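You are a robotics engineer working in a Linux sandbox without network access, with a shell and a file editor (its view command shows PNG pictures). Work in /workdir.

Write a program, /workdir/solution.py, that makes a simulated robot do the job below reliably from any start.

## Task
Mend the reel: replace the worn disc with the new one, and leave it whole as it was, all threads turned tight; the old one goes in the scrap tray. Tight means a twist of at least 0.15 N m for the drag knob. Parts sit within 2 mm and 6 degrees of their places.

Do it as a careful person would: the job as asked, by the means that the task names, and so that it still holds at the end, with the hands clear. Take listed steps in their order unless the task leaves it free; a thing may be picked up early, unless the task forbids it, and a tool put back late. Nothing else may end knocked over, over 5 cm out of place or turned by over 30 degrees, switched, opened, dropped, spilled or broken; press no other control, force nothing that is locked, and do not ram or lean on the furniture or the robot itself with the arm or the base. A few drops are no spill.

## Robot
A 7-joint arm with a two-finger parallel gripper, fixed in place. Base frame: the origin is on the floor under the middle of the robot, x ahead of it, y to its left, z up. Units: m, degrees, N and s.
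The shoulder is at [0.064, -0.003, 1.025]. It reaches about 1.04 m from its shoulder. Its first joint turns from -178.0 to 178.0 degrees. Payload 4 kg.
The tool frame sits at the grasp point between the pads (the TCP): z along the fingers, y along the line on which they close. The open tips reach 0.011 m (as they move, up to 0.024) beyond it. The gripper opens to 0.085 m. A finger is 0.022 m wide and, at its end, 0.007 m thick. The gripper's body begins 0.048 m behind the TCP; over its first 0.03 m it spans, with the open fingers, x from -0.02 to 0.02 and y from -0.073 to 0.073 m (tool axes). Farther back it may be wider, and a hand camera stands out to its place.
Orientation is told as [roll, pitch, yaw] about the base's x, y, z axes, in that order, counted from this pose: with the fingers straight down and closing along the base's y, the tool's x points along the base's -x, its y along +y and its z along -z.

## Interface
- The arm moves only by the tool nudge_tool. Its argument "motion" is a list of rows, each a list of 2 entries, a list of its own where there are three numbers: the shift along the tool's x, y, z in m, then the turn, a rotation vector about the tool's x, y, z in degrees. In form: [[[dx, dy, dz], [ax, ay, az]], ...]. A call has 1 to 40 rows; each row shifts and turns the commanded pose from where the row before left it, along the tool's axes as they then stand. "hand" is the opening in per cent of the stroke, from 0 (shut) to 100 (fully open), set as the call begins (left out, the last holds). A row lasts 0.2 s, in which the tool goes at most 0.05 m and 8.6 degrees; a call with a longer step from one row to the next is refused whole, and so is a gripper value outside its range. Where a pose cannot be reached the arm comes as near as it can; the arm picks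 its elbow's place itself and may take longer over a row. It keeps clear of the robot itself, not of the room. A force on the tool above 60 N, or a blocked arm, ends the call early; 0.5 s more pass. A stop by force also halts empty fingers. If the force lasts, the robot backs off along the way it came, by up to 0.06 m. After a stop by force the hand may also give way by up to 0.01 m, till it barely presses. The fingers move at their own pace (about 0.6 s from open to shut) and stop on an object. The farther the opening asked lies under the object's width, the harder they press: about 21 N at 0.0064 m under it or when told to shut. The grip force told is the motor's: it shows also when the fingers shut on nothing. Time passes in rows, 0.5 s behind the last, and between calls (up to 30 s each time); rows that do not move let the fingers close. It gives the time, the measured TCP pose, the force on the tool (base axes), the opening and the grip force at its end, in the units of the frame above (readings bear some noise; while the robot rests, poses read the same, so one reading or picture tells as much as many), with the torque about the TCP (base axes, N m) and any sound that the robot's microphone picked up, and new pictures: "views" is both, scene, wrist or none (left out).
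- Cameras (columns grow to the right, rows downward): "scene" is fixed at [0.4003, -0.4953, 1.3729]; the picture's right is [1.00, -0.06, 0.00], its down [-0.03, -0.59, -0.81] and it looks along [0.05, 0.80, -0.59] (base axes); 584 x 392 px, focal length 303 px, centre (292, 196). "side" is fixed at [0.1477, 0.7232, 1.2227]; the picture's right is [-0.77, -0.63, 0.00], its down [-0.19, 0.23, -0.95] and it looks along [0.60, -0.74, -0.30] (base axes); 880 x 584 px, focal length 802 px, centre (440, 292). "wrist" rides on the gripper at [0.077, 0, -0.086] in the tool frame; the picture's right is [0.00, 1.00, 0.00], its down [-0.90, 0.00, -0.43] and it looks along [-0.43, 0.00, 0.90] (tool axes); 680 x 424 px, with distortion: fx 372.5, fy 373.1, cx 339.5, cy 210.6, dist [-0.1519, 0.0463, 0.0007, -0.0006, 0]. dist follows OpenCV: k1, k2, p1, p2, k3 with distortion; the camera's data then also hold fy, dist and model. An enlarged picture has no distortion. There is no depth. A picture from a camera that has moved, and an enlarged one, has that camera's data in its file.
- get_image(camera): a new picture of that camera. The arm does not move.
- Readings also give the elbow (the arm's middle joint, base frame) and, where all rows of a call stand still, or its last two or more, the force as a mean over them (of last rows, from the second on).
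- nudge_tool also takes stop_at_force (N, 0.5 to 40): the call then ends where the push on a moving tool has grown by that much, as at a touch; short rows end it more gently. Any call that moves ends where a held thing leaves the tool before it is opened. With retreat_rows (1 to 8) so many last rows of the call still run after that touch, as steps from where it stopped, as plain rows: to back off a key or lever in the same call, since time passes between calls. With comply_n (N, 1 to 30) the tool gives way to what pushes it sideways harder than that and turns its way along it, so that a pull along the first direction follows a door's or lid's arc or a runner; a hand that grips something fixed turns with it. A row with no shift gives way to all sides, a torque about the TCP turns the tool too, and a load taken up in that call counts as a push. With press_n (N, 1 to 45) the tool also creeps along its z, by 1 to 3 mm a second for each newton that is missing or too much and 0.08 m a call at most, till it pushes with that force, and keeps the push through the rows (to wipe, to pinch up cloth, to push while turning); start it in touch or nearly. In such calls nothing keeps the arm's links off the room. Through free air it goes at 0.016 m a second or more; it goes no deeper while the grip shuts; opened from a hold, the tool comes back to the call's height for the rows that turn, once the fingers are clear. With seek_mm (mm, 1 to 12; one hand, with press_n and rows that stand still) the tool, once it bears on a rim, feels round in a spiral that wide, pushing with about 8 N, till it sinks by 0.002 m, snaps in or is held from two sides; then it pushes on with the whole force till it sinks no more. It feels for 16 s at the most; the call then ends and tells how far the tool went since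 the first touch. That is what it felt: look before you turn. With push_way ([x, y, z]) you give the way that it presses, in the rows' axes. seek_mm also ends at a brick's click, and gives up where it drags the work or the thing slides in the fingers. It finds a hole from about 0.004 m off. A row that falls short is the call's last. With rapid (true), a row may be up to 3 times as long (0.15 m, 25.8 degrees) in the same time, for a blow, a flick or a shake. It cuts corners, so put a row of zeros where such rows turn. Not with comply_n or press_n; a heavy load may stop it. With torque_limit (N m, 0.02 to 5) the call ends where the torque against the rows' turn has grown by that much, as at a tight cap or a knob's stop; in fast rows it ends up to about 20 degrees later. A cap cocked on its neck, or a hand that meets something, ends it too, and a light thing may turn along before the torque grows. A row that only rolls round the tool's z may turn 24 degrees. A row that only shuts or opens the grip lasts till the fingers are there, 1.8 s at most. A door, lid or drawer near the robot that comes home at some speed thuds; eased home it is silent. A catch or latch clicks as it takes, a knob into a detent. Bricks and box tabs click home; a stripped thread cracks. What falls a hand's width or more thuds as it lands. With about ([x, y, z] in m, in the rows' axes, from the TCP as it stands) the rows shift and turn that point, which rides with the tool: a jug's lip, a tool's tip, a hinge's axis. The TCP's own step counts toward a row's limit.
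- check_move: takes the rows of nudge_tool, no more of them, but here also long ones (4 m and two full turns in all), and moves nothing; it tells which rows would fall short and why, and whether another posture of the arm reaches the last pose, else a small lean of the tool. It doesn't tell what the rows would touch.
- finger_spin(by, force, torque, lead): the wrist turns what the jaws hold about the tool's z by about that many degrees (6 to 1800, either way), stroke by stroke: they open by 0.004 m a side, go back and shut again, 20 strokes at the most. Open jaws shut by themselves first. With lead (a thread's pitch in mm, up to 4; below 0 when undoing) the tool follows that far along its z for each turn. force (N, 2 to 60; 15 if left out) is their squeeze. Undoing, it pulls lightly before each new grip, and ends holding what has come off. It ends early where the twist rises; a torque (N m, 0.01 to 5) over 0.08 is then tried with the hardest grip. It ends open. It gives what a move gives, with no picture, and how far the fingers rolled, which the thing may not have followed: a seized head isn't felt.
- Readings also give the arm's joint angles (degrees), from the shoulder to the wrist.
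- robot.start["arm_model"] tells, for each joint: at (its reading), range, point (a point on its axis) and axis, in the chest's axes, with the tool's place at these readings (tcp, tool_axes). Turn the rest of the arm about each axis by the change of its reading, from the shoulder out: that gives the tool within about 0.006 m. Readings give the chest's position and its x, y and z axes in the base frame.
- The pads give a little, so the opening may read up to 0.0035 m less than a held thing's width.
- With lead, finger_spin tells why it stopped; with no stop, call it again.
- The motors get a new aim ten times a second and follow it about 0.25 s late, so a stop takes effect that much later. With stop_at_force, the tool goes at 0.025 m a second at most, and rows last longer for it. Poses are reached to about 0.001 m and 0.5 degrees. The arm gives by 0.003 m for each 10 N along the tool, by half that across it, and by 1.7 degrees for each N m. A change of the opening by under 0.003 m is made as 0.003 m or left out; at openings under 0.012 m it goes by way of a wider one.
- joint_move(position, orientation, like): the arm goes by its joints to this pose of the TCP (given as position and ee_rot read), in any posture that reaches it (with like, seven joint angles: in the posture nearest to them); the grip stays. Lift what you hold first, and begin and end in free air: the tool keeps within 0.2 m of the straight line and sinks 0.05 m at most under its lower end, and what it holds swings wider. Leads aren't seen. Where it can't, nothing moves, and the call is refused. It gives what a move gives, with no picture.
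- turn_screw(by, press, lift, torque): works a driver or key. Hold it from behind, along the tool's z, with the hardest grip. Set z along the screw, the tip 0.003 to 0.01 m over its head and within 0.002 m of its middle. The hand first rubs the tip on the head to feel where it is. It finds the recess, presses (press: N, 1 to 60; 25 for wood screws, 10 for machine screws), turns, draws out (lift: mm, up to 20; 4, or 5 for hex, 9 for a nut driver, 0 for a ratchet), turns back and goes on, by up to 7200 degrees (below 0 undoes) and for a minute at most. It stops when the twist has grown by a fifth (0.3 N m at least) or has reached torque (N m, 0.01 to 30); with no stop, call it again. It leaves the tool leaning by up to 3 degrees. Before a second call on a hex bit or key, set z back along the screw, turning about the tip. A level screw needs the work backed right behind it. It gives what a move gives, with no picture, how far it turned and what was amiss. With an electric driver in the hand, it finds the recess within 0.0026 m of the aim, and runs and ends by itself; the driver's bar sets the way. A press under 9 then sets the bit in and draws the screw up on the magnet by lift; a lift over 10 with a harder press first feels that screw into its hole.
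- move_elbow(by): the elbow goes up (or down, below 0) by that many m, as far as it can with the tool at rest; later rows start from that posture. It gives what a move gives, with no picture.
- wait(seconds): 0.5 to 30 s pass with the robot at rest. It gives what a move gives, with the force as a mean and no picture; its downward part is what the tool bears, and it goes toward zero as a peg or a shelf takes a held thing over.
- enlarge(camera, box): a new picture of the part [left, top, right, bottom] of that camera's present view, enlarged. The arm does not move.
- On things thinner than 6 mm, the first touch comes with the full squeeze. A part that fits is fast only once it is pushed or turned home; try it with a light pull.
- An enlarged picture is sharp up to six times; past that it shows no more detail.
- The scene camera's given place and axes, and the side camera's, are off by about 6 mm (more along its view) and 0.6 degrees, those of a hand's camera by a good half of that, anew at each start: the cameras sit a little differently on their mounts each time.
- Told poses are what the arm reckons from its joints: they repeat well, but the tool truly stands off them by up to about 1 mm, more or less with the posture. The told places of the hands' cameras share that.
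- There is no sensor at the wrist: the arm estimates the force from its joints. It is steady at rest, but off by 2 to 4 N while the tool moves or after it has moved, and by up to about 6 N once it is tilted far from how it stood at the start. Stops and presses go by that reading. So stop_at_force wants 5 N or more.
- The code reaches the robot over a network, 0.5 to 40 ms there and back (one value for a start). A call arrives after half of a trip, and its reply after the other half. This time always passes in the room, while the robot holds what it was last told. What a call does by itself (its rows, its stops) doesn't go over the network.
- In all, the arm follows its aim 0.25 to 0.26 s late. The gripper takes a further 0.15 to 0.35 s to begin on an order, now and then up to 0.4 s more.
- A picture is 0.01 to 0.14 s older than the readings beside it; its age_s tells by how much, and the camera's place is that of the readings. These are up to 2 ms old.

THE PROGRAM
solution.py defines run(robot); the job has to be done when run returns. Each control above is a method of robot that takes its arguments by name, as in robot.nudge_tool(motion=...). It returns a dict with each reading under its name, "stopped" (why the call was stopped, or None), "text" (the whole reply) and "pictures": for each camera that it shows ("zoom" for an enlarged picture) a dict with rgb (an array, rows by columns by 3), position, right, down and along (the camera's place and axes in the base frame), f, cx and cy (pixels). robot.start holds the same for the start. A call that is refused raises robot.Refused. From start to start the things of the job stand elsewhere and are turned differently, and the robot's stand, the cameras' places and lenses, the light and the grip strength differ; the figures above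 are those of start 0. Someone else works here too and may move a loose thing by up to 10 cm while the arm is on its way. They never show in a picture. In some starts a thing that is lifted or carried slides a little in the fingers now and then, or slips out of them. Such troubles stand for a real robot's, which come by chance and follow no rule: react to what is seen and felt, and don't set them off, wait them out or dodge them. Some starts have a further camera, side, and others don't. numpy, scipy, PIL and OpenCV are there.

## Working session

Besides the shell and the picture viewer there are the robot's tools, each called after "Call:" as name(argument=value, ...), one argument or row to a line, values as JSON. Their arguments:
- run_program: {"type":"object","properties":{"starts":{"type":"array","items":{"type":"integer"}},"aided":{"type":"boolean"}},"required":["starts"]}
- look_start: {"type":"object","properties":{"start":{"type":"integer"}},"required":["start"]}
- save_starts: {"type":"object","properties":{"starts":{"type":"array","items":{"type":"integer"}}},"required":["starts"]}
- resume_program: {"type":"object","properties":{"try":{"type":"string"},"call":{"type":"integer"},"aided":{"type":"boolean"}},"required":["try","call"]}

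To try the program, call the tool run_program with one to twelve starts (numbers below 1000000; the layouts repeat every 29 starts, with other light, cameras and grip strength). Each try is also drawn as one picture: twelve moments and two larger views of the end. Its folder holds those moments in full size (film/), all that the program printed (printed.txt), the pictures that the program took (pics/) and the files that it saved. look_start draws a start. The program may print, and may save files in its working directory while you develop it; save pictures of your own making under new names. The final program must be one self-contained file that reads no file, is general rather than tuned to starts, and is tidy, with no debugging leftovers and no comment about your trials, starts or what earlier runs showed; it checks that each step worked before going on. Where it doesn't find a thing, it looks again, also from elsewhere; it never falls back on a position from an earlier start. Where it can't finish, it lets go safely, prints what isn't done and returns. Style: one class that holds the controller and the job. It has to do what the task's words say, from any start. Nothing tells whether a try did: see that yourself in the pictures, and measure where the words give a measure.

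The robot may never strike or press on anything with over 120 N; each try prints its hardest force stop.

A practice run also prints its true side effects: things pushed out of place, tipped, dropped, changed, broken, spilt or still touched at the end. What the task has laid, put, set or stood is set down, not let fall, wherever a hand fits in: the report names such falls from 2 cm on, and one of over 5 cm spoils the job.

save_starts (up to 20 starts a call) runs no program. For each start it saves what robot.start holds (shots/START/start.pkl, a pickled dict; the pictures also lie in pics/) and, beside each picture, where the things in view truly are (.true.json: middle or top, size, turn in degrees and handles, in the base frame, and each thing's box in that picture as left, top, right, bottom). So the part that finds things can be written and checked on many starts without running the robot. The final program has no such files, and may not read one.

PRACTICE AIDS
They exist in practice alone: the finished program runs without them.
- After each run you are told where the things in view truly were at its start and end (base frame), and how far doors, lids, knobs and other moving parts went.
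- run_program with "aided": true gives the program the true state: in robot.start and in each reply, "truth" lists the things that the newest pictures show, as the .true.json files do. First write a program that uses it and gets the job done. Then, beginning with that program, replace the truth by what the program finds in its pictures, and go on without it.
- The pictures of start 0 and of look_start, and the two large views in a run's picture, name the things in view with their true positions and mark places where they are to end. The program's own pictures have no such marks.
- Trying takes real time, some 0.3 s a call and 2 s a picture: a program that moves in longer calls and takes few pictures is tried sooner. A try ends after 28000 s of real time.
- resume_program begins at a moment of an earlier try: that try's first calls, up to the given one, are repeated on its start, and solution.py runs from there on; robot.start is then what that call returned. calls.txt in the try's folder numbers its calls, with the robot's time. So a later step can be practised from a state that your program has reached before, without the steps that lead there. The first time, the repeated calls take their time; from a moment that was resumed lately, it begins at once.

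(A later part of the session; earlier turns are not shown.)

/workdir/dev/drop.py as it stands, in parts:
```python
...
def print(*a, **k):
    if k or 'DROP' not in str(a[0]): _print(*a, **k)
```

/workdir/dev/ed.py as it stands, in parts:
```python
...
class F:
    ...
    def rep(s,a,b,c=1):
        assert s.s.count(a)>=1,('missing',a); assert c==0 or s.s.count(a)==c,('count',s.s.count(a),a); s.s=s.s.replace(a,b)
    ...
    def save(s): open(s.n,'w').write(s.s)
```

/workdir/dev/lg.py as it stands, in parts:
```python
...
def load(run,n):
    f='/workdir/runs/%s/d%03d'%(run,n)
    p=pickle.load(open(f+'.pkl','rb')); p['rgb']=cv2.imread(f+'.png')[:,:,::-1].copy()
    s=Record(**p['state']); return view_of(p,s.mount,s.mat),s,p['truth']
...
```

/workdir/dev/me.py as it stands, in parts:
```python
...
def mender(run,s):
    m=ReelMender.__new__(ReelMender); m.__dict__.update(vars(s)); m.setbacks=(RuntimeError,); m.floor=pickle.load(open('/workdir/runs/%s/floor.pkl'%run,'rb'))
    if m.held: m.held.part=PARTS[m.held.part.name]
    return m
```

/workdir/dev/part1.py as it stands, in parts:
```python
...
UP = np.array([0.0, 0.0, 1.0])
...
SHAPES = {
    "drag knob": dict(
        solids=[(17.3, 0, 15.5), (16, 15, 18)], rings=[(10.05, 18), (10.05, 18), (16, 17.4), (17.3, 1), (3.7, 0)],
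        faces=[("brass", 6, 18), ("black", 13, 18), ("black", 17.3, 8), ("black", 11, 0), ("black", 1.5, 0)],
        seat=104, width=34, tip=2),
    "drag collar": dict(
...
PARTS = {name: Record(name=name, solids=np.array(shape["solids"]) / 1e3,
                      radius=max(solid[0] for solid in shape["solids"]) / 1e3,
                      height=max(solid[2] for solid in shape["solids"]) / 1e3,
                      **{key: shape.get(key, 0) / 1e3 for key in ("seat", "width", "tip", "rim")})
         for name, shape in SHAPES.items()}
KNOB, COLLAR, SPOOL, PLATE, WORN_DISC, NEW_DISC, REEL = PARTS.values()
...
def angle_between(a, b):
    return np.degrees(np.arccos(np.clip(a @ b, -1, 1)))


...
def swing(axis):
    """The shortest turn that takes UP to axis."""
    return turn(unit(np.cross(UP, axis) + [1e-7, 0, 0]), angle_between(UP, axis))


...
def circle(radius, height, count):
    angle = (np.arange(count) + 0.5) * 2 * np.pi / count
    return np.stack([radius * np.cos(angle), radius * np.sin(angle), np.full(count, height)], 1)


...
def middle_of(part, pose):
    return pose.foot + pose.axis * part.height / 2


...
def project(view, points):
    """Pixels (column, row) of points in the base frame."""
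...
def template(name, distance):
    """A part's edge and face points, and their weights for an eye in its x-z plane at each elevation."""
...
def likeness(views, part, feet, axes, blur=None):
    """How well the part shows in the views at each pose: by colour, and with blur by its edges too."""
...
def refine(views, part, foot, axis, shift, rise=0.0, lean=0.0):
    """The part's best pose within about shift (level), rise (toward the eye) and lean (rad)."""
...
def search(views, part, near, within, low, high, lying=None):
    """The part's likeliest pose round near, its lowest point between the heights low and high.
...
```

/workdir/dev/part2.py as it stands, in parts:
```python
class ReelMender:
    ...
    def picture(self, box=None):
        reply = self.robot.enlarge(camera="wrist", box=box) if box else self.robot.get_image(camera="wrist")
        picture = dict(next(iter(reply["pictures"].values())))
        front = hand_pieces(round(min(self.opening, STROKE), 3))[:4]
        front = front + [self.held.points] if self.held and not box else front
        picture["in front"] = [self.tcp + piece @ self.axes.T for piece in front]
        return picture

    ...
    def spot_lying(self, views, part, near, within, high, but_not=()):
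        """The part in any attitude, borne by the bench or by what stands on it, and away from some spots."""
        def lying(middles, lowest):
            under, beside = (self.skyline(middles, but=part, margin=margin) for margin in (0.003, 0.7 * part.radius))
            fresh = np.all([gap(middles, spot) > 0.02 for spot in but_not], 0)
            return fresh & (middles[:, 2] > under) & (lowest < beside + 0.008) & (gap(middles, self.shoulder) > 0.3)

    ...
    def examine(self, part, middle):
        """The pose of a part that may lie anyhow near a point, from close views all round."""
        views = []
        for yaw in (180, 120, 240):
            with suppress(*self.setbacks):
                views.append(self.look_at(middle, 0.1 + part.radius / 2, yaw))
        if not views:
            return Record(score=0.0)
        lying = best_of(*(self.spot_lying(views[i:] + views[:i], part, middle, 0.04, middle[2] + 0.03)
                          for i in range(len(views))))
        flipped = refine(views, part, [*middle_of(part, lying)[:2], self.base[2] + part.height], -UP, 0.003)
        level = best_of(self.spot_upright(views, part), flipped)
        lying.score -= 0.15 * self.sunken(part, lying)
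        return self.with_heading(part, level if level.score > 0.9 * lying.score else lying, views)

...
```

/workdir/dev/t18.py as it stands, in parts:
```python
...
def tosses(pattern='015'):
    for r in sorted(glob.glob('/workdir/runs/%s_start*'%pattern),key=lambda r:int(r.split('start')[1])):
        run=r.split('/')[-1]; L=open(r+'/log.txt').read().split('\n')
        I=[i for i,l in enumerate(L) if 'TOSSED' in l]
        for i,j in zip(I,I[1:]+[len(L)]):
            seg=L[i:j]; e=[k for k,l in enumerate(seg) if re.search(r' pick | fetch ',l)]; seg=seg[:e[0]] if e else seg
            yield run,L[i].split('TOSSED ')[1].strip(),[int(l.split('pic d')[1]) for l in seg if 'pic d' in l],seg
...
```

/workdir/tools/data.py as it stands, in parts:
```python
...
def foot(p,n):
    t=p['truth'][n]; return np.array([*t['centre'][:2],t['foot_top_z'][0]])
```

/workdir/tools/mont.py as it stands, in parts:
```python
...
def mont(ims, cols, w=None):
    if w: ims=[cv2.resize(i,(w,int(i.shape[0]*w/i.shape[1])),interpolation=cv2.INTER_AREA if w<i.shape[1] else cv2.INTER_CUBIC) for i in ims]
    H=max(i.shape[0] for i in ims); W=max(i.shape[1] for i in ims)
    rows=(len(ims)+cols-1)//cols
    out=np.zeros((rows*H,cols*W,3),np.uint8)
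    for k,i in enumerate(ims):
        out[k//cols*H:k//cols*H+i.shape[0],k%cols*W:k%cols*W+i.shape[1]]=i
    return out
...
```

```bash
cd /workdir; sed -n 420,700p dev/part2.py; cat dev/toss.py dev/tail.py dev/build.sh dev/t21.py dev/t18.py dev/me.py dev/lg.py dev/ed.py
```

```text
            axis = across * np.sign(pose.axis[2])
            foot = position + along * (TIP_REACH - depth + part.radius) - axis * part.rim / 2
            on_handle = part is SPOOL and abs(np.cos(np.radians(angle - pose.heading))) > 0.8
            if angle_between(-along, UP) < 58:
                yield Record(position=position, axes=np.c_[side * np.cross(across, along), side * across, along],
                             pose=Record(foot=foot, axis=axis), entry=0.03 * outward, width=part.rim,
                             opening=opening, cost=100 + slant / 2 - 2000 * depth + 30 * on_handle)

    def plan_grasp(self, part, pose):
        """The easiest grasp with room round the hand that has not failed yet, if there is one."""
        options = []
        for grasp in chain(self.side_grasps(part, pose), self.rim_grasps(part, pose) if part.rim else []):
            position, axes, points = grasp.position, grasp.axes, self.hand_points(grasp.opening)
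            twist = abs(wrap(pose_vector(position, axes)[3] - self.facing(position)))
            if twist > 135 or not self.reaches(position, axes):
                continue
            outward = -axes[:, 2] @ unit((position - self.shoulder) * FLAT)
            grasp.cost += 0.4 * angle_between(-axes[:, 2], UP) + twist / 30 + 20 * max(outward, 0)
            if not self.on_spindle(pose):
                room = min(self.headroom(position + grasp.entry * share, axes, points, but=part, margin=0.004)
                           for share in (0, 0.4, 1))
                if room < -0.003 or any(gap(position, old.position) < 0.015 and abs(axes[:, 1] @ old.axes[:, 1]) > 0.9
                                        for old in self.failed):
                    continue
                grasp.cost += 10000 * max(0, -room) + 200 * self.crowding(position, axes, points)
            options.append(grasp)
        return min(options, key=lambda grasp: grasp.cost, default=None)

    def draw_out(self, part, pose):
        """Draw a part that the fingers cannot get round into the open, with their tips on its top."""
        points = outline(part, pose)
        way = min(circle(0.03, 0, 16), key=lambda way: self.skyline(
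            np.r_[points + way / 2, points + 1.5 * way], but=part, margin=0.01).mean())
        top = points[points[:, 2] > points[:, 2].max() - 0.002].mean(0) + way / 8 + UP * (TIP_REACH + 0.01)
        self.travel(top, self.stance(top, self.facing(top)), 0)
        self.shift(-0.016 * UP, 0.002, stop_at_force=5)
        self.shift(way, 0.003, stop_at_force=12)
        self.shift(0.04 * UP)

    def poise(self, part, pose):
        """Bring the open hand before the part, following it if it has been moved; gives the grasp."""
        for _ in range(5):
            grasp = self.plan_grasp(part, pose)
            if not grasp:
                self.draw_out(part, pose)
            elif self.on_spindle(pose):
                rise = max(0.03, self.base[2] + SPINDLE_TOP + 0.02 - pose.foot[2] - part.tip)
                self.travel(grasp.position + rise * UP, grasp.axes, grasp.opening)
                return grasp
            else:
                self.failed.append(grasp)
                self.travel(grasp.position + grasp.entry, grasp.axes, grasp.opening)
                if grasp.pose is not pose:
                    return grasp
                grasp.pose = refine([self.see()], part, pose.foot, pose.axis, 0.002)
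                if grasp.pose.score > 0.5 * pose.score and gap(grasp.pose.foot, pose.foot) < 0.004:
                    grasp.position += grasp.pose.foot - pose.foot
                    return grasp
            pose = self.find(part)
        raise RuntimeError(f"the hand cannot get at the {part.name}")

    def pick(self, part, pose):
        """Grip the part and lift it clear."""
        grasp = self.poise(part, pose)
        self.move(grasp.position, grasp.axes, step=0.005, stop_at_force=10)
        if np.linalg.norm(self.tcp - grasp.position) > 0.004:
            raise RuntimeError(f"the fingers met something on the way to the {part.name}")
        if part is KNOB and self.on_spindle(grasp.pose):
            grasp.pose = self.unscrew()
        self.nudge([STILL], grasp.width - 0.01)
        if not grasp.width - 0.003 < self.opening < grasp.opening - 0.008:
            raise RuntimeError(f"the fingers missed the {part.name}")
        self.note_held(part, grasp.pose, grasp.width)
        self.failed.clear()
        self.lift_clear()

    def lift_clear(self):
        pose = self.held_pose()
        threaded = self.on_spindle(pose)
        self.shift(UP * (self.base[2] + SPINDLE_TOP + 0.008 - pose.foot[2] if threaded else 0.012), 0.006)

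    def unscrew(self):
        """Turn the knob off its thread; gives its pose as the fingers then hold it."""
        for _ in range(6):
            self.read(self.robot.finger_spin(by=-1440, lead=-1.0, force=20, torque=0.6))
            if "come off" in self.stopped:
                return Record(foot=self.tcp + self.axes[:, 2] * (TIP_REACH + KNOB.tip), axis=-self.axes[:, 2])
        raise RuntimeError("the drag knob has not come off")

    def holding_at(self, foot, yaw):
        """The tool pose that holds the part upright with its foot there."""
        axes = turn(UP, yaw) @ swing(DOWN @ self.held.axis).T @ DOWN
        return foot - axes @ self.held.foot, axes

    def resting_at(self, spot):
        """The tool pose that rests the held part on the spot, as nearly upright as the hand can."""
        roll = turn(UP, -90 * round(self.held.axis[1]))
        axis = roll @ self.held.axis
        slant = np.degrees(np.arctan2(axis[0], -axis[2]))
        for lean in np.arange(np.clip(slant, *LEAN_LIMITS), LEAN_LIMITS[1] + 1, 2):
            axes = attitude(self.facing(spot)) @ turn(ACROSS, lean) @ roll
            points = self.held.points @ axes.T
            position = spot - [*points.mean(0)[:2], points[:, 2].min()]
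            if self.reaches(position, axes):
                return position, axes
        raise RuntimeError("a place is out of reach")

    def set_down(self):
        self.shift(-0.06 * UP, 0.002, stop_at_force=6)
        if not self.stopped:
            raise RuntimeError(f"nothing bears the {self.held.part.name}")
        self.release()

    def release(self):
        """Open the fingers and draw them back."""
        if self.held:
            self.forget_held()
        self.nudge([STILL], self.opening + 0.014)
        self.shift(-0.05 * self.axes[:, 2], 0.012)

    def parking_spot(self):
        """A free place for the held part: near the reel, back from the bench's edge, with a clear way there."""
        part, spots = self.held.part, self.floor.cells[::2, ::2].reshape(-1, 3)
        radius, distance = max(part.radius, 0.03), gap(spots, self.base)
        room, detour = self.floor.room[::2, ::2].ravel() - radius, np.zeros(len(spots))
        others = [(pose.foot, max(PARTS[name].radius, 0.03)) for name, pose in self.places.items()
                  if name != part.name and gap(pose.foot, self.base) > 0.02]
        for foot, size in others + [(self.tray.middle, 0.09)]:
            room = np.minimum(room, gap(spots, foot) - radius - size)
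            share = np.clip(((spots - self.base) @ ((foot - self.base) * FLAT)) / np.maximum(distance, 0.01) ** 2, 0, 1)
            passing = gap(self.base + share[:, None] * (spots - self.base), foot)
            detour += np.maximum(0, part.radius + size + 0.01 - passing)
        reach = gap(spots, self.shoulder)
        cost = distance + 2 * detour - 1.5 * np.minimum(room, 0.05) - 0.6 * np.minimum(reach, 0.5)
        usable = (room > 0.02) & (reach > 0.34) & (reach < 0.66)
        points = self.hand_points(self.opening + 0.014)
        for spot in spots[usable][np.argsort(cost[usable])]:
            with suppress(RuntimeError):
                pose = self.resting_at(spot)
                if self.headroom(*pose, points[points[:, 2] < -0.01], margin=0.012) > 0.008 and (
                        not self.crowding(*pose, points)):
                    return spot
        raise RuntimeError(f"there is no room for the {part.name}")

    def park(self):
        self.travel(*self.resting_at(self.parking_spot() + 0.014 * UP))
        self.set_down()

    def fetch(self, part, pose):
        """Get the part squarely into the hand; one taken at a slant is stood up and taken again."""
        for _ in range(5):
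            self.pick(part, pose)
            if self.held.axis[2] < -0.99:
                return
            self.park()
            pose = self.find(part)
        raise RuntimeError(f"the {part.name} cannot be taken squarely")

    # ------------------------------------------------------------ the steps of the job

    def take_off(self, part):
        for _ in range(5):
            pose = self.find(part)
            if self.standing(pose):
                return
            self.pick(part, pose)
            self.park()
        raise RuntimeError(f"the {part.name} does not stand on the bench")

    def scrap(self, part):
        self.find_tray(self.look_round(self.tray.middle))
        pose = self.find(part)
        if self.in_tray(part, pose) and pose.axis[2] < 0:
            return
        self.fetch(part, pose)
        for _ in range(4):
            known = self.tray.middle
            self.travel(*self.resting_at(known + 0.075 * UP))
            tray = search_tray(self.see(), known, 0.13, self.base[2])
            if tray.score < FAIR:
                raise RuntimeError("the scrap tray is not where it was")
            self.tray = tray
            if gap(tray.middle, known) < 0.005:
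                break
        self.travel(*self.resting_at(self.tray.middle + (TRAY_FLOOR + 0.014) * UP))
        self.set_down()
        self.find_tray(self.look_round(self.tray.middle))
        if not self.in_tray(part, self.find(part)):
            raise RuntimeError(f"the {part.name} is not in the tray")

    def aim(self, yaw):
        """Bring the held part over the spindle's tip, true to its axis."""
        self.travel(*self.holding_at(self.base + UP * (SPINDLE_TOP + 0.012), yaw))
        self.check_held()
        self.move(*self.holding_at(self.base + UP * (SPINDLE_TOP + 0.003), yaw))

    def put_on(self, part):
        pose = self.find(part)
        if self.seated(part, pose) and (part is not SPOOL or abs(wrap(2 * (pose.heading - self.spool_heading))) < 8):
            return
        self.fetch(part, pose)
        self.aim(180 + wrap(2 * self.spool_heading) / 2 if part is SPOOL else self.facing(self.base))
        seat = self.base[2] + part.seat
        for tries in range(3):
            if tries:
                self.nudge([STILL] * 10, press_n=12, seek_mm=3)
            self.shift(UP * (seat - 0.004 - self.held_pose().foot[2]), 0.003, stop_at_force=10)
            if self.held_pose().foot[2] < seat + 0.002 + 0.003 * tries:
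                break
        else:
            raise RuntimeError(f"the {part.name} does not go down the spindle")
        self.release()
        if not self.seated(part, self.find(part)):
            raise RuntimeError(f"the {part.name} is not on its seat")

    def screw_on(self, part):
        self.fetch(part, self.find(part))
        self.aim(self.facing(self.base) + 90)
        self.shift(-0.014 * UP, 0.002, stop_at_force=6)
        self.nudge([[[0, 0, 0], [0, 0, 12]]] * 18, press_n=5)
        self.release()
        pose = self.find(part)
        if not self.on_spindle(pose):
            raise RuntimeError("the drag knob has not caught its thread")
        self.travel(pose.foot + UP * (TIP_REACH + 0.04), attitude(180), part.width + 0.014)
        for call in range(6):
            height = max(pose.foot[2] - self.base[2] - 0.002 * call, part.seat) + part.tip + TIP_REACH
            upright = attitude(pose_vector(self.tcp, self.axes)[3])
            self.move(self.base + UP * height, upright, step=0.005, stop_at_force=10)
            self.read(self.robot.finger_spin(by=1440, lead=1.0, force=20, torque=TIGHT))
            if "torque" in self.stopped:
                break
        else:
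            raise RuntimeError("the drag knob does not get tight")
        self.release()
        if abs(self.touch_knob() - self.base[2] - part.seat - part.height) > 0.001:
            raise RuntimeError("the drag knob is tight but not home")

    # ------------------------------------------------------------ the job

    def let_go(self):
        """Free the hand after a setback, setting down what it still holds."""
        if self.held:
            with suppress(*self.setbacks):
                self.lift_clear()
                return self.park()
        with suppress(*self.setbacks):
            if self.held:
                self.shift(-0.2 * UP, 0.004, stop_at_force=6)
        with suppress(*self.setbacks):
            self.release()

    def persist(self, what, step, *parts):
        for _ in range(6):
            try:
                step(*parts)
                return True
            except self.setbacks as setback:
                print(f"Setback in the step '{what}': {setback}.")
                self.let_go()
        return False

    def mend(self):
        steps = [("find the reel", self.survey)]
        steps += [(f"take off the {part.name}", self.take_off, part) for part in (KNOB, COLLAR, SPOOL, PLATE)]
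        steps += [("put the worn disc in the tray", self.scrap, WORN_DISC)]
        steps += [(f"put on the {part.name}", self.put_on, part) for part in (NEW_DISC, PLATE, SPOOL, COLLAR)]
        steps += [("screw the drag knob tight", self.screw_on, KNOB)]
        while steps and self.persist(*steps[0]):
            steps.pop(0)
        with suppress(*self.setbacks):
            self.shift(0.06 * UP, 0.02)
        print("Not done: " + "; ".join(step[0] for step in steps) + "." if steps else "The reel is mended.")


def run(robot):
    ReelMender(robot).mend()

# ======================= development only: deliberate drops, then recovery =======================
import os
_rng = np.random.default_rng(int.from_bytes(os.urandom(4), 'little'))
TOSS = {'line spool': 2, 'ratchet plate': 2, 'worn disc': 2}
def _toss(self, part):
    self.fetch(part, self.find(part))
    spot = self.places[part.name].foot; d = unit((spot - self.base) * FLAT)
    goal = self.base + d * _rng.uniform(0.005, 0.075) + UP * (SPINDLE_TOP + 0.008)
    self.travel(*self.holding_at(goal, self.facing(self.base)))
    w = self.forget_held().width
    self.nudge([[((d * 0.025 - UP * 0.004) @ self.axes).tolist(), [0, 0, 0]]] * 3, w + 0.006)
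def _try(self, step, part, n=2):
    for _ in range(n):
        try: step(part); return True
        except self.setbacks as e: print('  sb', str(e)[:60]); self.let_go()
def _mend(self):
    self.persist('survey', self.survey)
    for part in (KNOB, COLLAR, SPOOL, PLATE, WORN_DISC):
        if not _try(self, self.take_off, part, 3): print('FAILED plain', part.name); return
        for k in range(TOSS.get(part.name, 0)):
            if not _try(self, lambda p: _toss(self, p), part): print('FAILED toss'); break
            self.log('TOSSED', part.name)
            ok = _try(self, self.take_off, part)
            print('ok' if ok else 'FAILED', part.name, self.report(part.name)[:90])
            if not ok: break
ReelMender.mend = _mend


# ======================= development only =======================
import pickle, time, traceback, sys
def _instrument():
    C = ReelMender
    log = open('log.txt', 'w'); S = Record(depth=0, n=0, truth={}, seen=set(), t=0)
    def say(*a): print('%6.1f' % S.t, '  ' * S.depth + ' '.join(map(str, a)), file=log, flush=True)
    def fmt(x):
        if isinstance(x, Record):
            if hasattr(x, 'name'): return x.name
            if hasattr(x, 'entry'): return 'grasp %s %s w%.0f o%.0f c%.0f' % (fmt(x.position), fmt(x.axes), x.width * 1e3, x.opening * 1e3, x.cost)
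            if hasattr(x, 'foot'): return 'foot%s tilt%.1f s%.2f%s' % (np.round(x.foot * 1e3, 1).tolist(), angle_between(x.axis, UP), getattr(x, 'score', -1), '' if getattr(x, 'heading', None) is None else ' h%.0f' % x.heading)
            if hasattr(x, 'middle'): return 'tray%s h%.0f s%.2f' % (np.round(x.middle * 1e3).tolist(), x.heading, x.score)
            return 'view'
        if isinstance(x, np.ndarray): return str(np.round(x * 1e3, 1).tolist()) if x.shape == (3,) else 'yl' + str(np.round(pose_vector(np.zeros(3), x)[3:]).tolist()) if x.shape == (3, 3) else 'arr'
        if isinstance(x, (tuple, list)): return '(' + ','.join(fmt(y) for y in x[:4]) + ')'
        if isinstance(x, float): return '%.4f' % x
        return str(x)[:40]
    def truth(name):
        t = S.truth.get(name)
        return 'TRUE %s z%s tilt%s yaw%s%s' % (t['centre'], t['foot_top_z'], t['tilt'], t['yaw'], '' if name in S.seen else ' OLD') if t and 'centre' in t else ''
    def wrapm(name):
        f = getattr(C, name)
        def g(self, *a, **k):
            brief = name in ('spot_on_spindle', 'spot_on_bench', 'spot_lying', 'plan_grasp', 'parking_spot', 'touch_knob', 'check_held')
            if not brief: say(name, *map(fmt, a))
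            S.depth += 1; before = fmt(self.held_pose()) if name == 'check_held' else ''
            try: r = f(self, *a, **k)
            except Exception as e:
                S.depth -= 1; say('!!', name, repr(e)[:150]); raise
            S.depth -= 1
            if name == 'check_held': say('held', before, '->', fmt(self.held_pose()), truth(self.held.part.name))
            elif name in ('find_tray',): say('=', fmt(self.tray), truth('scrap tray'))
            elif name == 'survey': say('= base', fmt(self.base), 'mount', np.round(self.mount[:3] * 1e3, 1), np.round(np.degrees(self.mount[3:]), 2), self.reel_heading, self.spool_heading, truth('drag knob')); pickle.dump(self.floor, open('floor.pkl', 'wb'))
            if name == 'find': S.tilts.append((round(angle_between(r.axis, UP)), S.truth.get(a[0].name, {}).get('tilt') if a[0].name in S.seen else None))
            if name in ('check_held', 'find_tray', 'survey'): pass
            elif r is not None: say('=', name, fmt(r), truth(a[0].name) if name in ('find', 'examine') else '')
            return r
        setattr(C, name, g)
    for n in 'survey find find_tray examine spot_on_spindle spot_on_bench spot_lying plan_grasp pick park parking_spot touch_knob check_held take_off scrap put_on screw_on let_go draw_out aim fetch set_down'.split(): wrapm(n)
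    for n in ('search', 'search_tray', 'refine'):
        def wrapf(n, f=globals()[n]):
            def g(*a, **k):
                r = f(*a, **k)
                if sys._getframe(1).f_code.co_name not in ('search', 'spot_on_spindle', 'spot_on_bench', 'spot_lying'): say('.', n, fmt(r))
                return r
            globals()[n] = g
        wrapf(n)
    read = C.read
    def rd(self, o):
        S.t = o['time']; S.calls = getattr(S, 'calls', -1) + 1
        extra = [l[:130] for l in o['text'].split('\n') if l.split(':')[0] not in ('time', 'position', 'ee_rot', 'wrist_force', 'ft_torque', 'opening', 'grip_force', 'joint angles', 'elbow', 'chest position', 'chest axes', 'mean force', "joints allow a turn about the tool's z of") and 'changed by as much' not in l]
        say('  #%d' % S.calls, np.round(np.array(o['position']) * 1e3, 1).tolist(), [round(x) for x in o['ee_rot']], 'o%.1f' % (o['opening'] * 1e3), 'F', o['wrist_force'], 'j3 %d j7 %d' % (o['joint angles'][2], o['joint angles'][6]), 'STOP' if o['stopped'] else '', *extra)
        return read(self, o)
    C.read = rd
    class Spy:
        def __init__(s, r): s.r = r
        def __getattr__(s, n):
            f = getattr(s.r, n)
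            if n not in ('get_image', 'enlarge'): return f
            def g(**k):
                o = f(**k); S.seen = set(); S.calls += 1
                for x in o.get('truth') or []:
                    if 'centre' in x or x['name'] not in S.truth: S.truth[x['name']] = x; S.seen.add(x['name'])
                return o
            return g
    pic = C.picture
    def pc(self, box=None):
        p = pic(self, box); name = 'd%03d' % S.n; S.n += 1; say('  #%d pic' % S.calls, name)
        cv2.imwrite(name + '.png', p['rgb'][:, :, ::-1])
        pickle.dump(dict({k: v for k, v in p.items() if k != 'rgb'}, truth={k: S.truth[k] for k in S.seen}, state={k: v for k, v in vars(self).items() if k not in ('robot', 'setbacks', 'floor')}), open(name + '.pkl', 'wb'))
        return p
    C.picture = pc
    S.tilts = []
    C.log = lambda self, *a: (say(*a), S.tilts.clear())
    C.report = lambda self, n: 't%.0f tilts %s' % (S.t, S.tilts)
    return Spy
_plain_run = run
def run(robot):
    _plain_run(_instrument()(robot))
#!/bin/sh
cd /workdir/dev
if [ "$1" = final ]; then cat part1.py part2.py > ../solution.py; else cat part1.py part2.py tail.py $1 > ../solution.py; fi
python3 -m py_compile ../solution.py && wc -l ../solution.py
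from t18 import *
for run,name,ns,seg in list(tosses())[int(sys.argv[1])::2]:
    ex=[k for k,l in enumerate(seg) if '= examine' in l]
    if not ex: continue
    ns=[int(l.split('pic d')[1]) for l in seg[:ex[0]] if 'pic d' in l]
    V=[load(run,n) for n in ns]; s=V[-1][1]; m=mender(run,s); part=PARTS[name]; m.failed=[]
    if not any(name in x[2] for x in V[-3:]) and 'TRUE' not in seg[ex[0]]: continue
    mid=np.array(eval(re.search(r'examine .*? (\[.*?\])',[l for l in seg if ' examine ' in l][0]).group(1)))/1e3
    it=iter([x[0] for x in V[-3:]]); m.look_at=lambda *a: next(it)
    up=m.spot_upright([V[0][0]],part).score
    p=m.examine(part,mid); t0=time.time(); g=m.plan_grasp(part,p); T=[x[2][name] for x in V if name in x[2]]
    print(run[9:],name,'up1 %.2f'%up,'s%.2f tilt%.0f'%(p.score,angle_between(p.axis,UP)),np.round(middle_of(part,p)*1e3),'TRUE',(T[-1]['centre'],T[-1]['tilt']) if T else '',
       g and 'w%.0f o%.0f c%.0f %s'%(g.width*1e3,g.opening*1e3,g.cost,np.round(pose_vector(g.position,g.axes)[3:])),'%.1fs'%(time.time()-t0),flush=True)
from me import *
import glob,re
def tosses(pattern='015'):
    for r in sorted(glob.glob('/workdir/runs/%s_start*'%pattern),key=lambda r:int(r.split('start')[1])):
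        run=r.split('/')[-1]; L=open(r+'/log.txt').read().split('\n')
        I=[i for i,l in enumerate(L) if 'TOSSED' in l]
        for i,j in zip(I,I[1:]+[len(L)]):
            seg=L[i:j]; e=[k for k,l in enumerate(seg) if re.search(r' pick | fetch ',l)]; seg=seg[:e[0]] if e else seg
            yield run,L[i].split('TOSSED ')[1].strip(),[int(l.split('pic d')[1]) for l in seg if 'pic d' in l],seg
if __name__=='__main__':
  ims=[]
  for run,name,ns,seg in tosses():
    if len(ns)<2: continue
    best=None
    for n in ns[:6]:
        v,s,t=load(run,n)
        if name in t and t[name]['centre'][2]>.7: C=np.array(t[name]['centre']); tilt=t[name]['tilt']
        else:
            m=[l for l in seg if '= examine foot' in l or '= find foot' in l]
            if not m: continue
            C=np.array(eval(re.search(r'foot(\[.*?\])',m[0]).group(1)))/1e3; tilt='?'
        u=project(v,C); d=np.linalg.norm(v.origin-C)
        if 60<u[0]<620 and 60<u[1]<360 and (best is None or d<best[0]): best=d,v,u,n,tilt
    if best is None or (best[4]!='?' and best[4]<60): continue
    d,v,u,n,tilt=best; h=int(PARTS[name].radius*1.6/d*372); im=cv2.resize(cv2.getRectSubPix(v.picture['rgb'][:,:,::-1].copy(),(2*h,2*h),(float(u[0]),float(u[1]))),(250,250),interpolation=cv2.INTER_CUBIC)
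    cv2.putText(im,'%s %s %d t%s'%(run[9:],name[:7],n,tilt),(3,14),0,.5,(0,255,255),1); ims.append(im)
  cv2.imwrite('/workdir/view/a.png',mont(ims,6))
from lg import *
import lg,part1
_g=dict(vars(part1)); exec(open('/workdir/dev/part2.py').read(),vars(part1))
ReelMender=part1.ReelMender
def mender(run,s):
    m=ReelMender.__new__(ReelMender); m.__dict__.update(vars(s)); m.setbacks=(RuntimeError,); m.floor=pickle.load(open('/workdir/runs/%s/floor.pkl'%run,'rb'))
    if m.held: m.held.part=PARTS[m.held.part.name]
    return m
import sys,pickle,time; sys.path[:0]=['/workdir/tools','/workdir/dev']
from part1 import *
from mont import mont
np.set_printoptions(linewidth=220,suppress=True)
def load(run,n):
    f='/workdir/runs/%s/d%03d'%(run,n)
    p=pickle.load(open(f+'.pkl','rb')); p['rgb']=cv2.imread(f+'.png')[:,:,::-1].copy()
    s=Record(**p['state']); return view_of(p,s.mount,s.mat),s,p['truth']
def draw(v,n,s,im=None,col=(255,0,255)):
    im=v.picture['rgb'][:,:,::-1].copy() if im is None else im
    for r,z in SHAPES[n]['rings']:
        for u in project(v,s.foot+circle(r,z,40)/1e3@swing(s.axis).T): cv2.circle(im,(int(round(u[0])),int(round(u[1]))),1,col,-1)
    return im
def heldpose(s): return Record(foot=s.tcp+s.axes@s.held.foot,axis=s.axes@s.held.axis)
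import re
class F:
    def __init__(s,n): s.n=n; s.s=open(n).read()
    def rep(s,a,b,c=1):
        assert s.s.count(a)>=1,('missing',a); assert c==0 or s.s.count(a)==c,('count',s.s.count(a),a); s.s=s.s.replace(a,b)
    def sub(s,name,new):
        m=re.search(r'    def %s\(self.*?(?=\n    def |\n    # ---|\n\ndef run)'%name,s.s,re.S)
        s.s=s.s[:m.start()]+new.strip('\n')+'\n'+s.s[m.end():]
    def fn(s,name,new):
        m=re.search(r'^def %s\(.*?(?=\n\n\n|\Z)'%name,s.s,re.S|re.M)
        s.s=s.s[:m.start()]+new.strip('\n')+s.s[m.end():]
    def save(s): open(s.n,'w').write(s.s)
```

```bash
cd /workdir/dev; nproc; (OMP_NUM_THREADS=1 timeout 550 python3 t21.py 0 > /tmp/a0.txt 2>&1 & OMP_NUM_THREADS=1 timeout 550 python3 t21.py 1 > /tmp/a1.txt 2>&1; wait); cat /tmp/a0.txt /tmp/a1.txt | cut -c1-200
```

```text
2
8 line spool up1 0.42 s0.65 tilt156 [421. 156. 763.] TRUE ([0.419, 0.155, 0.757], 156) w33 o51 c103 [152.  40. -15.] 0.3s
8 worn disc up1 0.03 s0.88 tilt1 [625. 230. 784.] TRUE ([0.625, 0.23, 0.785], 0) w22 o36 c1 [-173.   -0.    1.] 0.9s
9 line spool up1 0.07 s0.19 tilt180 [557. 106. 753.] TRUE ([0.527, -0.313, 0.78], 90) None 0.2s
9 ratchet plate up1 0.40 s0.98 tilt168 [620. -68. 738.] TRUE  w4 o20 c108 [-114.  -20.  -50.] 0.4s
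10 line spool up1 0.07 s0.59 tilt18 [538. 152. 767.] TRUE ([0.536, 0.152, 0.771], 19) w34 o48 c8 [-178.    0.  -18.] 0.2s
10 worn disc up1 0.03 s0.75 tilt0 [626. 186. 784.] TRUE ([0.626, 0.186, 0.785], 0) w4 o21 c112 [-150.  -48.  -28.] 0.8s
11 line spool up1 0.13 s0.05 tilt180 [662. -94. 752.] TRUE ([0.338, -0.13, 0.756], 0) w33 o53 c154 [100.  10. -55.] 0.3s
12 line spool up1 0.21 s0.69 tilt22 [553. 103. 770.] TRUE ([0.551, 0.102, 0.774], 23) w34 o48 c11 [-110.    1.  -22.] 0.3s
12 ratchet plate up1 0.45 s0.40 tilt0 [660. 151. 774.] TRUE  w34 o48 c0 [-166.    0.    0.] 0.1s
13 line spool up1 0.44 s0.66 tilt156 [575. 418. 762.] TRUE ([0.574, 0.42, 0.757], 156) w33 o56 c113 [-92.  25. -49.] 0.2s
13 worn disc up1 0.32 s0.84 tilt180 [524. 109. 738.] TRUE  w4 o20 c117 [-180.   56.    0.] 0.3s
14 line spool up1 0.15 s0.21 tilt180 [604. 196. 752.] TRUE ([0.831, -0.083, 0.027], 0) None 0.2s
14 worn disc up1 0.41 s0.65 tilt32 [513. 142. 756.] TRUE ([0.513, 0.142, 0.757], 32) w22 o36 c15 [-105.   -0.  -32.] 1.0s
15 ratchet plate up1 0.43 s1.04 tilt165 [548.  -4. 738.] TRUE ([0.55, -0.004, 0.738], 180) w4 o20 c107 [114.  29. -45.] 0.4s
15 worn disc up1 0.02 s0.13 tilt140 [555.   5. 767.] TRUE ([0.47, 0.196, 0.759], 40) w4 o18 c93 [158.  46. -19.] 0.4s
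8 worn disc up1 0.01 s0.86 tilt26 [605. 319. 753.] TRUE ([0.605, 0.319, 0.753], 26) w22 o36 c16 [-135.  -22.   -4.] 0.7s
9 line spool up1 0.09 s0.27 tilt180 [562. 100. 753.] TRUE ([0.659, 0.018, 0.785], 43) None 0.2s
9 worn disc up1 0.07 s0.83 tilt17 [519. 112. 783.] TRUE ([0.52, 0.111, 0.784], 16) w22 o36 c11 [-179.    4.    5.] 0.9s
10 ratchet plate up1 0.45 s1.01 tilt167 [635.  -5. 737.] TRUE ([0.636, -0.005, 0.738], 180) w4 o20 c109 [ 66. -21. -49.] 0.4s
11 ratchet plate up1 0.35 s0.87 tilt167 [ 602. -221.  741.] TRUE ([0.602, -0.223, 0.742], 165) w4 o21 c108 [155. -45.  11.] 0.2s
11 worn disc up1 0.03 s0.90 tilt1 [590.   5. 783.] TRUE ([0.59, 0.005, 0.785], 0) w22 o36 c1 [-164.   -1.   -1.] 0.9s
12 line spool up1 0.06 s0.65 tilt157 [ 641. -105.  762.] TRUE ([0.643, -0.106, 0.757], 156) w33 o56 c110 [-167.   49.  -14.] 0.1s
12 worn disc up1 0.32 s0.85 tilt180 [517. 113. 738.] TRUE ([0.517, 0.112, 0.739], 180) w4 o20 c117 [-150.  -48.  -28.] 0.3s
13 ratchet plate up1 0.40 s0.93 tilt163 [693.  32. 735.] TRUE  w4 o20 c105 [-121.  -27.  -41.] 0.4s
14 line spool up1 0.33 s0.76 tilt18 [490. 145. 768.] TRUE ([0.489, 0.145, 0.772], 19) w34 o48 c9 [159.   1. -18.] 0.3s
14 ratchet plate up1 0.39 s0.91 tilt180 [634.  17. 738.] TRUE ([0.634, 0.016, 0.738], 180) w4 o18 c122 [170.  55. -10.] 0.3s
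15 line spool up1 0.07 s0.24 tilt180 [565. 153. 753.] TRUE ([0.49, -0.476, 0.757], 156) None 0.2s
15 worn disc up1 0.03 s0.90 tilt1 [527. 183. 784.] TRUE ([0.527, 0.182, 0.785], 0) w22 o36 c1 [-174.    0.    1.] 0.9s
```

```bash
cd /workdir/dev; cat > t22.py <<'E'
from t18 import *
ims=[]
for run,name,ns,seg in tosses():
    if name!='ratchet plate' or run[9:] not in ('15','10','14'): continue
    ex=[k for k,l in enumerate(seg) if '= examine' in l]
    if not ex: continue
    ns=[int(l.split('pic d')[1]) for l in seg[:ex[0]] if 'pic d' in l]
    V=[load(run,n) for n in ns]; s=V[-1][1]; m=mender(run,s); part=PARTS[name]; m.failed=[]
    T=[x[2][name] for x in V if name in x[2]]
    if not T: continue
    views=[x[0] for x in V[-3:]]
    fl=refine(views,part,[*T[-1]['centre'][:2],m.base[2]+part.height],-UP,0.003)
    print(run,T[-1],fl.foot,fl.score,[likeness([v],part,fl.foot[None],fl.axis[None],0.0003) for v in views])
    for v in views[:2]:
        u=project(v,fl.foot); im=v.picture['rgb'][:,:,::-1].copy()
        im=cv2.resize(cv2.getRectSubPix(im,(220,220),(float(u[0]),float(u[1]))),(440,440),interpolation=cv2.INTER_CUBIC)
        for r,z in SHAPES[name]['rings']:
            for q in project(v,fl.foot+circle(r,z,40)/1e3@swing(fl.axis).T): cv2.circle(im,tuple(int(round(x)) for x in (q-u)*2+219.5),1,(255,0,255),-1)
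        ims.append(im)
cv2.imwrite('/workdir/view/a.png',mont(ims,3))
E
python3 t22.py
```

```text
015_start10 {'name': 'ratchet plate', 'centre': [0.636, -0.005, 0.738], 'size': [0.08, 0.076, 0.016], 'yaw': -95.0, 'tilt': 180, 'foot_top_z': [0.73, 0.746]} [ 0.6366901  -0.00520816  0.74569866] 0.9000267504188536 [array([0.9509558]), array([0.90420313]), array([0.84492132])]
015_start14 {'name': 'ratchet plate', 'centre': [0.634, 0.016, 0.738], 'size': [0.08, 0.076, 0.016], 'yaw': 82.0, 'tilt': 180, 'foot_top_z': [0.73, 0.746]} [0.63399504 0.01691602 0.74589917] 0.909075726623502 [array([0.96268611]), array([0.90129798]), array([0.8632431])]
015_start15 {'name': 'ratchet plate', 'centre': [0.55, -0.004, 0.738], 'size': [0.08, 0.076, 0.016], 'yaw': 103.0, 'tilt': 180, 'foot_top_z': [0.73, 0.746]} [ 0.55010595 -0.00375036  0.74620129] 0.9304471883328755 [array([0.96681928]), array([0.98656457]), array([0.83795771])]
```

View /workdir/view/a.png

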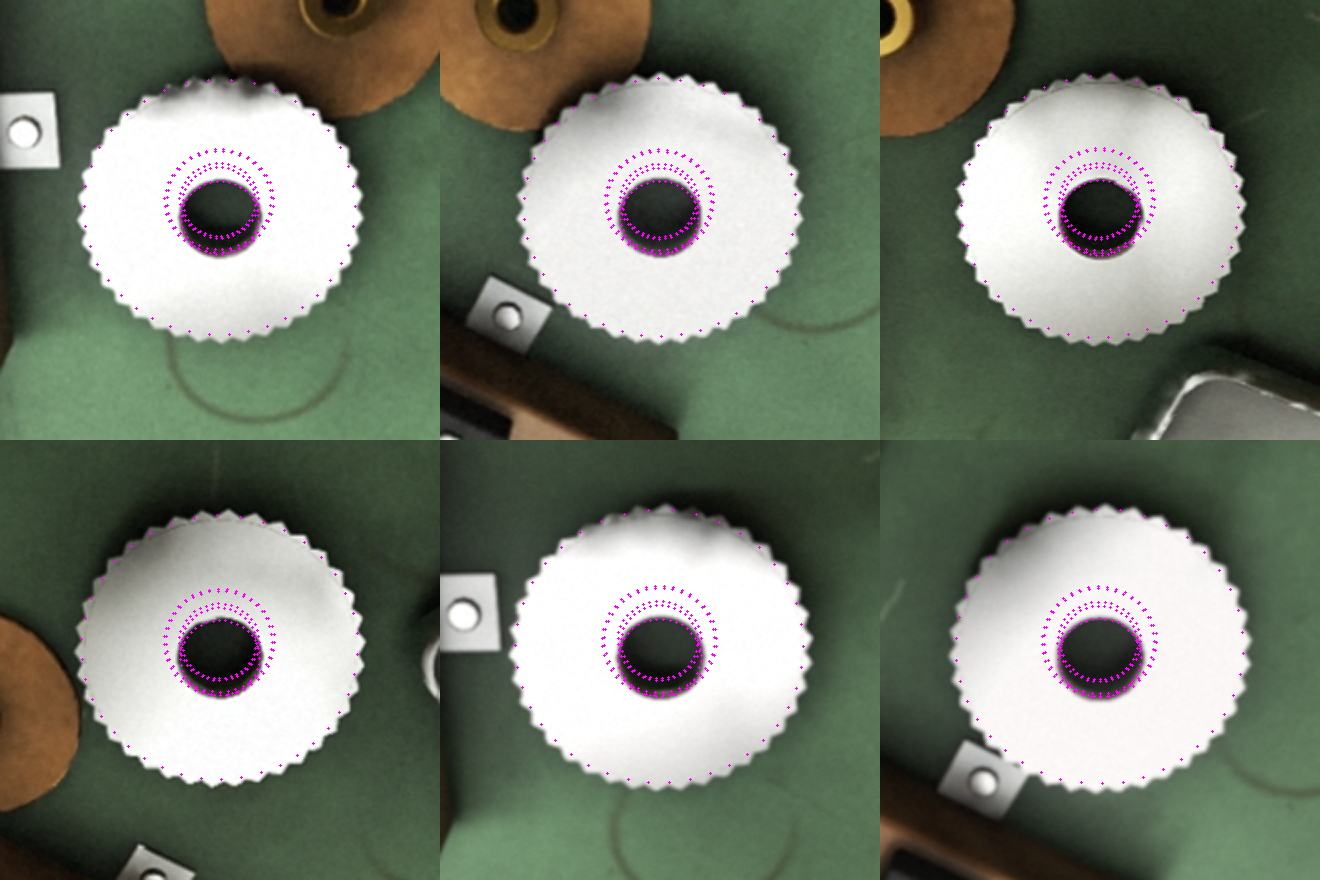

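```bash
cd /workdir/dev; cat > t23.py <<'E'
from t18 import *
cases=[]
for run,name,ns,seg in tosses():
    if name!='ratchet plate' or run[9:] not in ('15','10','14','11','9','13'): continue
    ex=[k for k,l in enumerate(seg) if '= examine' in l]
    if not ex: continue
    ns=[int(l.split('pic d')[1]) for l in seg[:ex[0]] if 'pic d' in l]
    V=[load(run,n) for n in ns]; s=V[-1][1]; m=mender(run,s); part=PARTS[name]; m.failed=[]
    mid=np.array(eval(re.search(r'examine .*? (\[.*?\])',[l for l in seg if ' examine ' in l][0]).group(1)))/1e3
    cases.append((run,m,[x[0] for x in V[-3:]],mid))
part=PLATE; R0=list(SHAPES[part.name]['rings'][:4])
for extra in ([(40.5,3),(11.5,1)],[(40.5,3),(12.1,0.2)],[(40.5,2),(12.1,0.2)],[(40.5,2),(11.8,0)]):
    SHAPES[part.name]['rings']=R0+extra; template.cache_clear(); out=[]
    for run,m,views,mid in cases:
        ly=m.spot_lying(views,part,mid,0.04,mid[2]+0.03)
        fl=refine(views,part,[*middle_of(part,ly)[:2],m.base[2]+part.height],-UP,0.003)
        out.append('%s: %.0f %.2f/%.2f'%(run[9:],angle_between(ly.axis,UP),ly.score,fl.score))
    print(extra,out,flush=True)
E
python3 t23.py
```

```text
[(40.5, 3), (11.5, 1)] ['9: 172 0.97/0.85', '10: 167 1.02/0.90', '11: 167 0.87/0.62', '13: 162 0.97/0.79', '14: 167 0.99/0.91', '15: 165 1.04/0.93']
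[(40.5, 3), (12.1, 0.2)] ['9: 172 1.01/0.90', '10: 171 0.98/0.92', '11: 158 0.82/0.52', '13: 162 1.01/0.89', '14: 164 0.98/0.94', '15: 169 0.96/0.93']
[(40.5, 2), (12.1, 0.2)] ['9: 174 0.96/0.90', '10: 172 0.93/0.90', '11: 167 0.81/0.50', '13: 163 0.93/0.84', '14: 171 0.91/0.88', '15: 161 0.89/0.89']
[(40.5, 2), (11.8, 0)] ['9: 170 0.97/0.89', '10: 172 0.97/0.90', '11: 159 0.81/0.57', '13: 163 0.92/0.79', '14: 173 0.94/0.87', '15: 168 0.96/0.89']
```

```bash
cd /workdir/dev; python3 - <<'E'
from ed import *
f=F('part1.py'); f.rep("(40.5, 3), (11.5, 1)]","(40.5, 3), (12.1, 0.2)]"); f.save()
f=F('part2.py'); f.rep("level.score > 0.9 * lying.score","level.score > 0.87 * lying.score"); f.save()
E
./build.sh toss.py
```

```text
1283 ../solution.py
```

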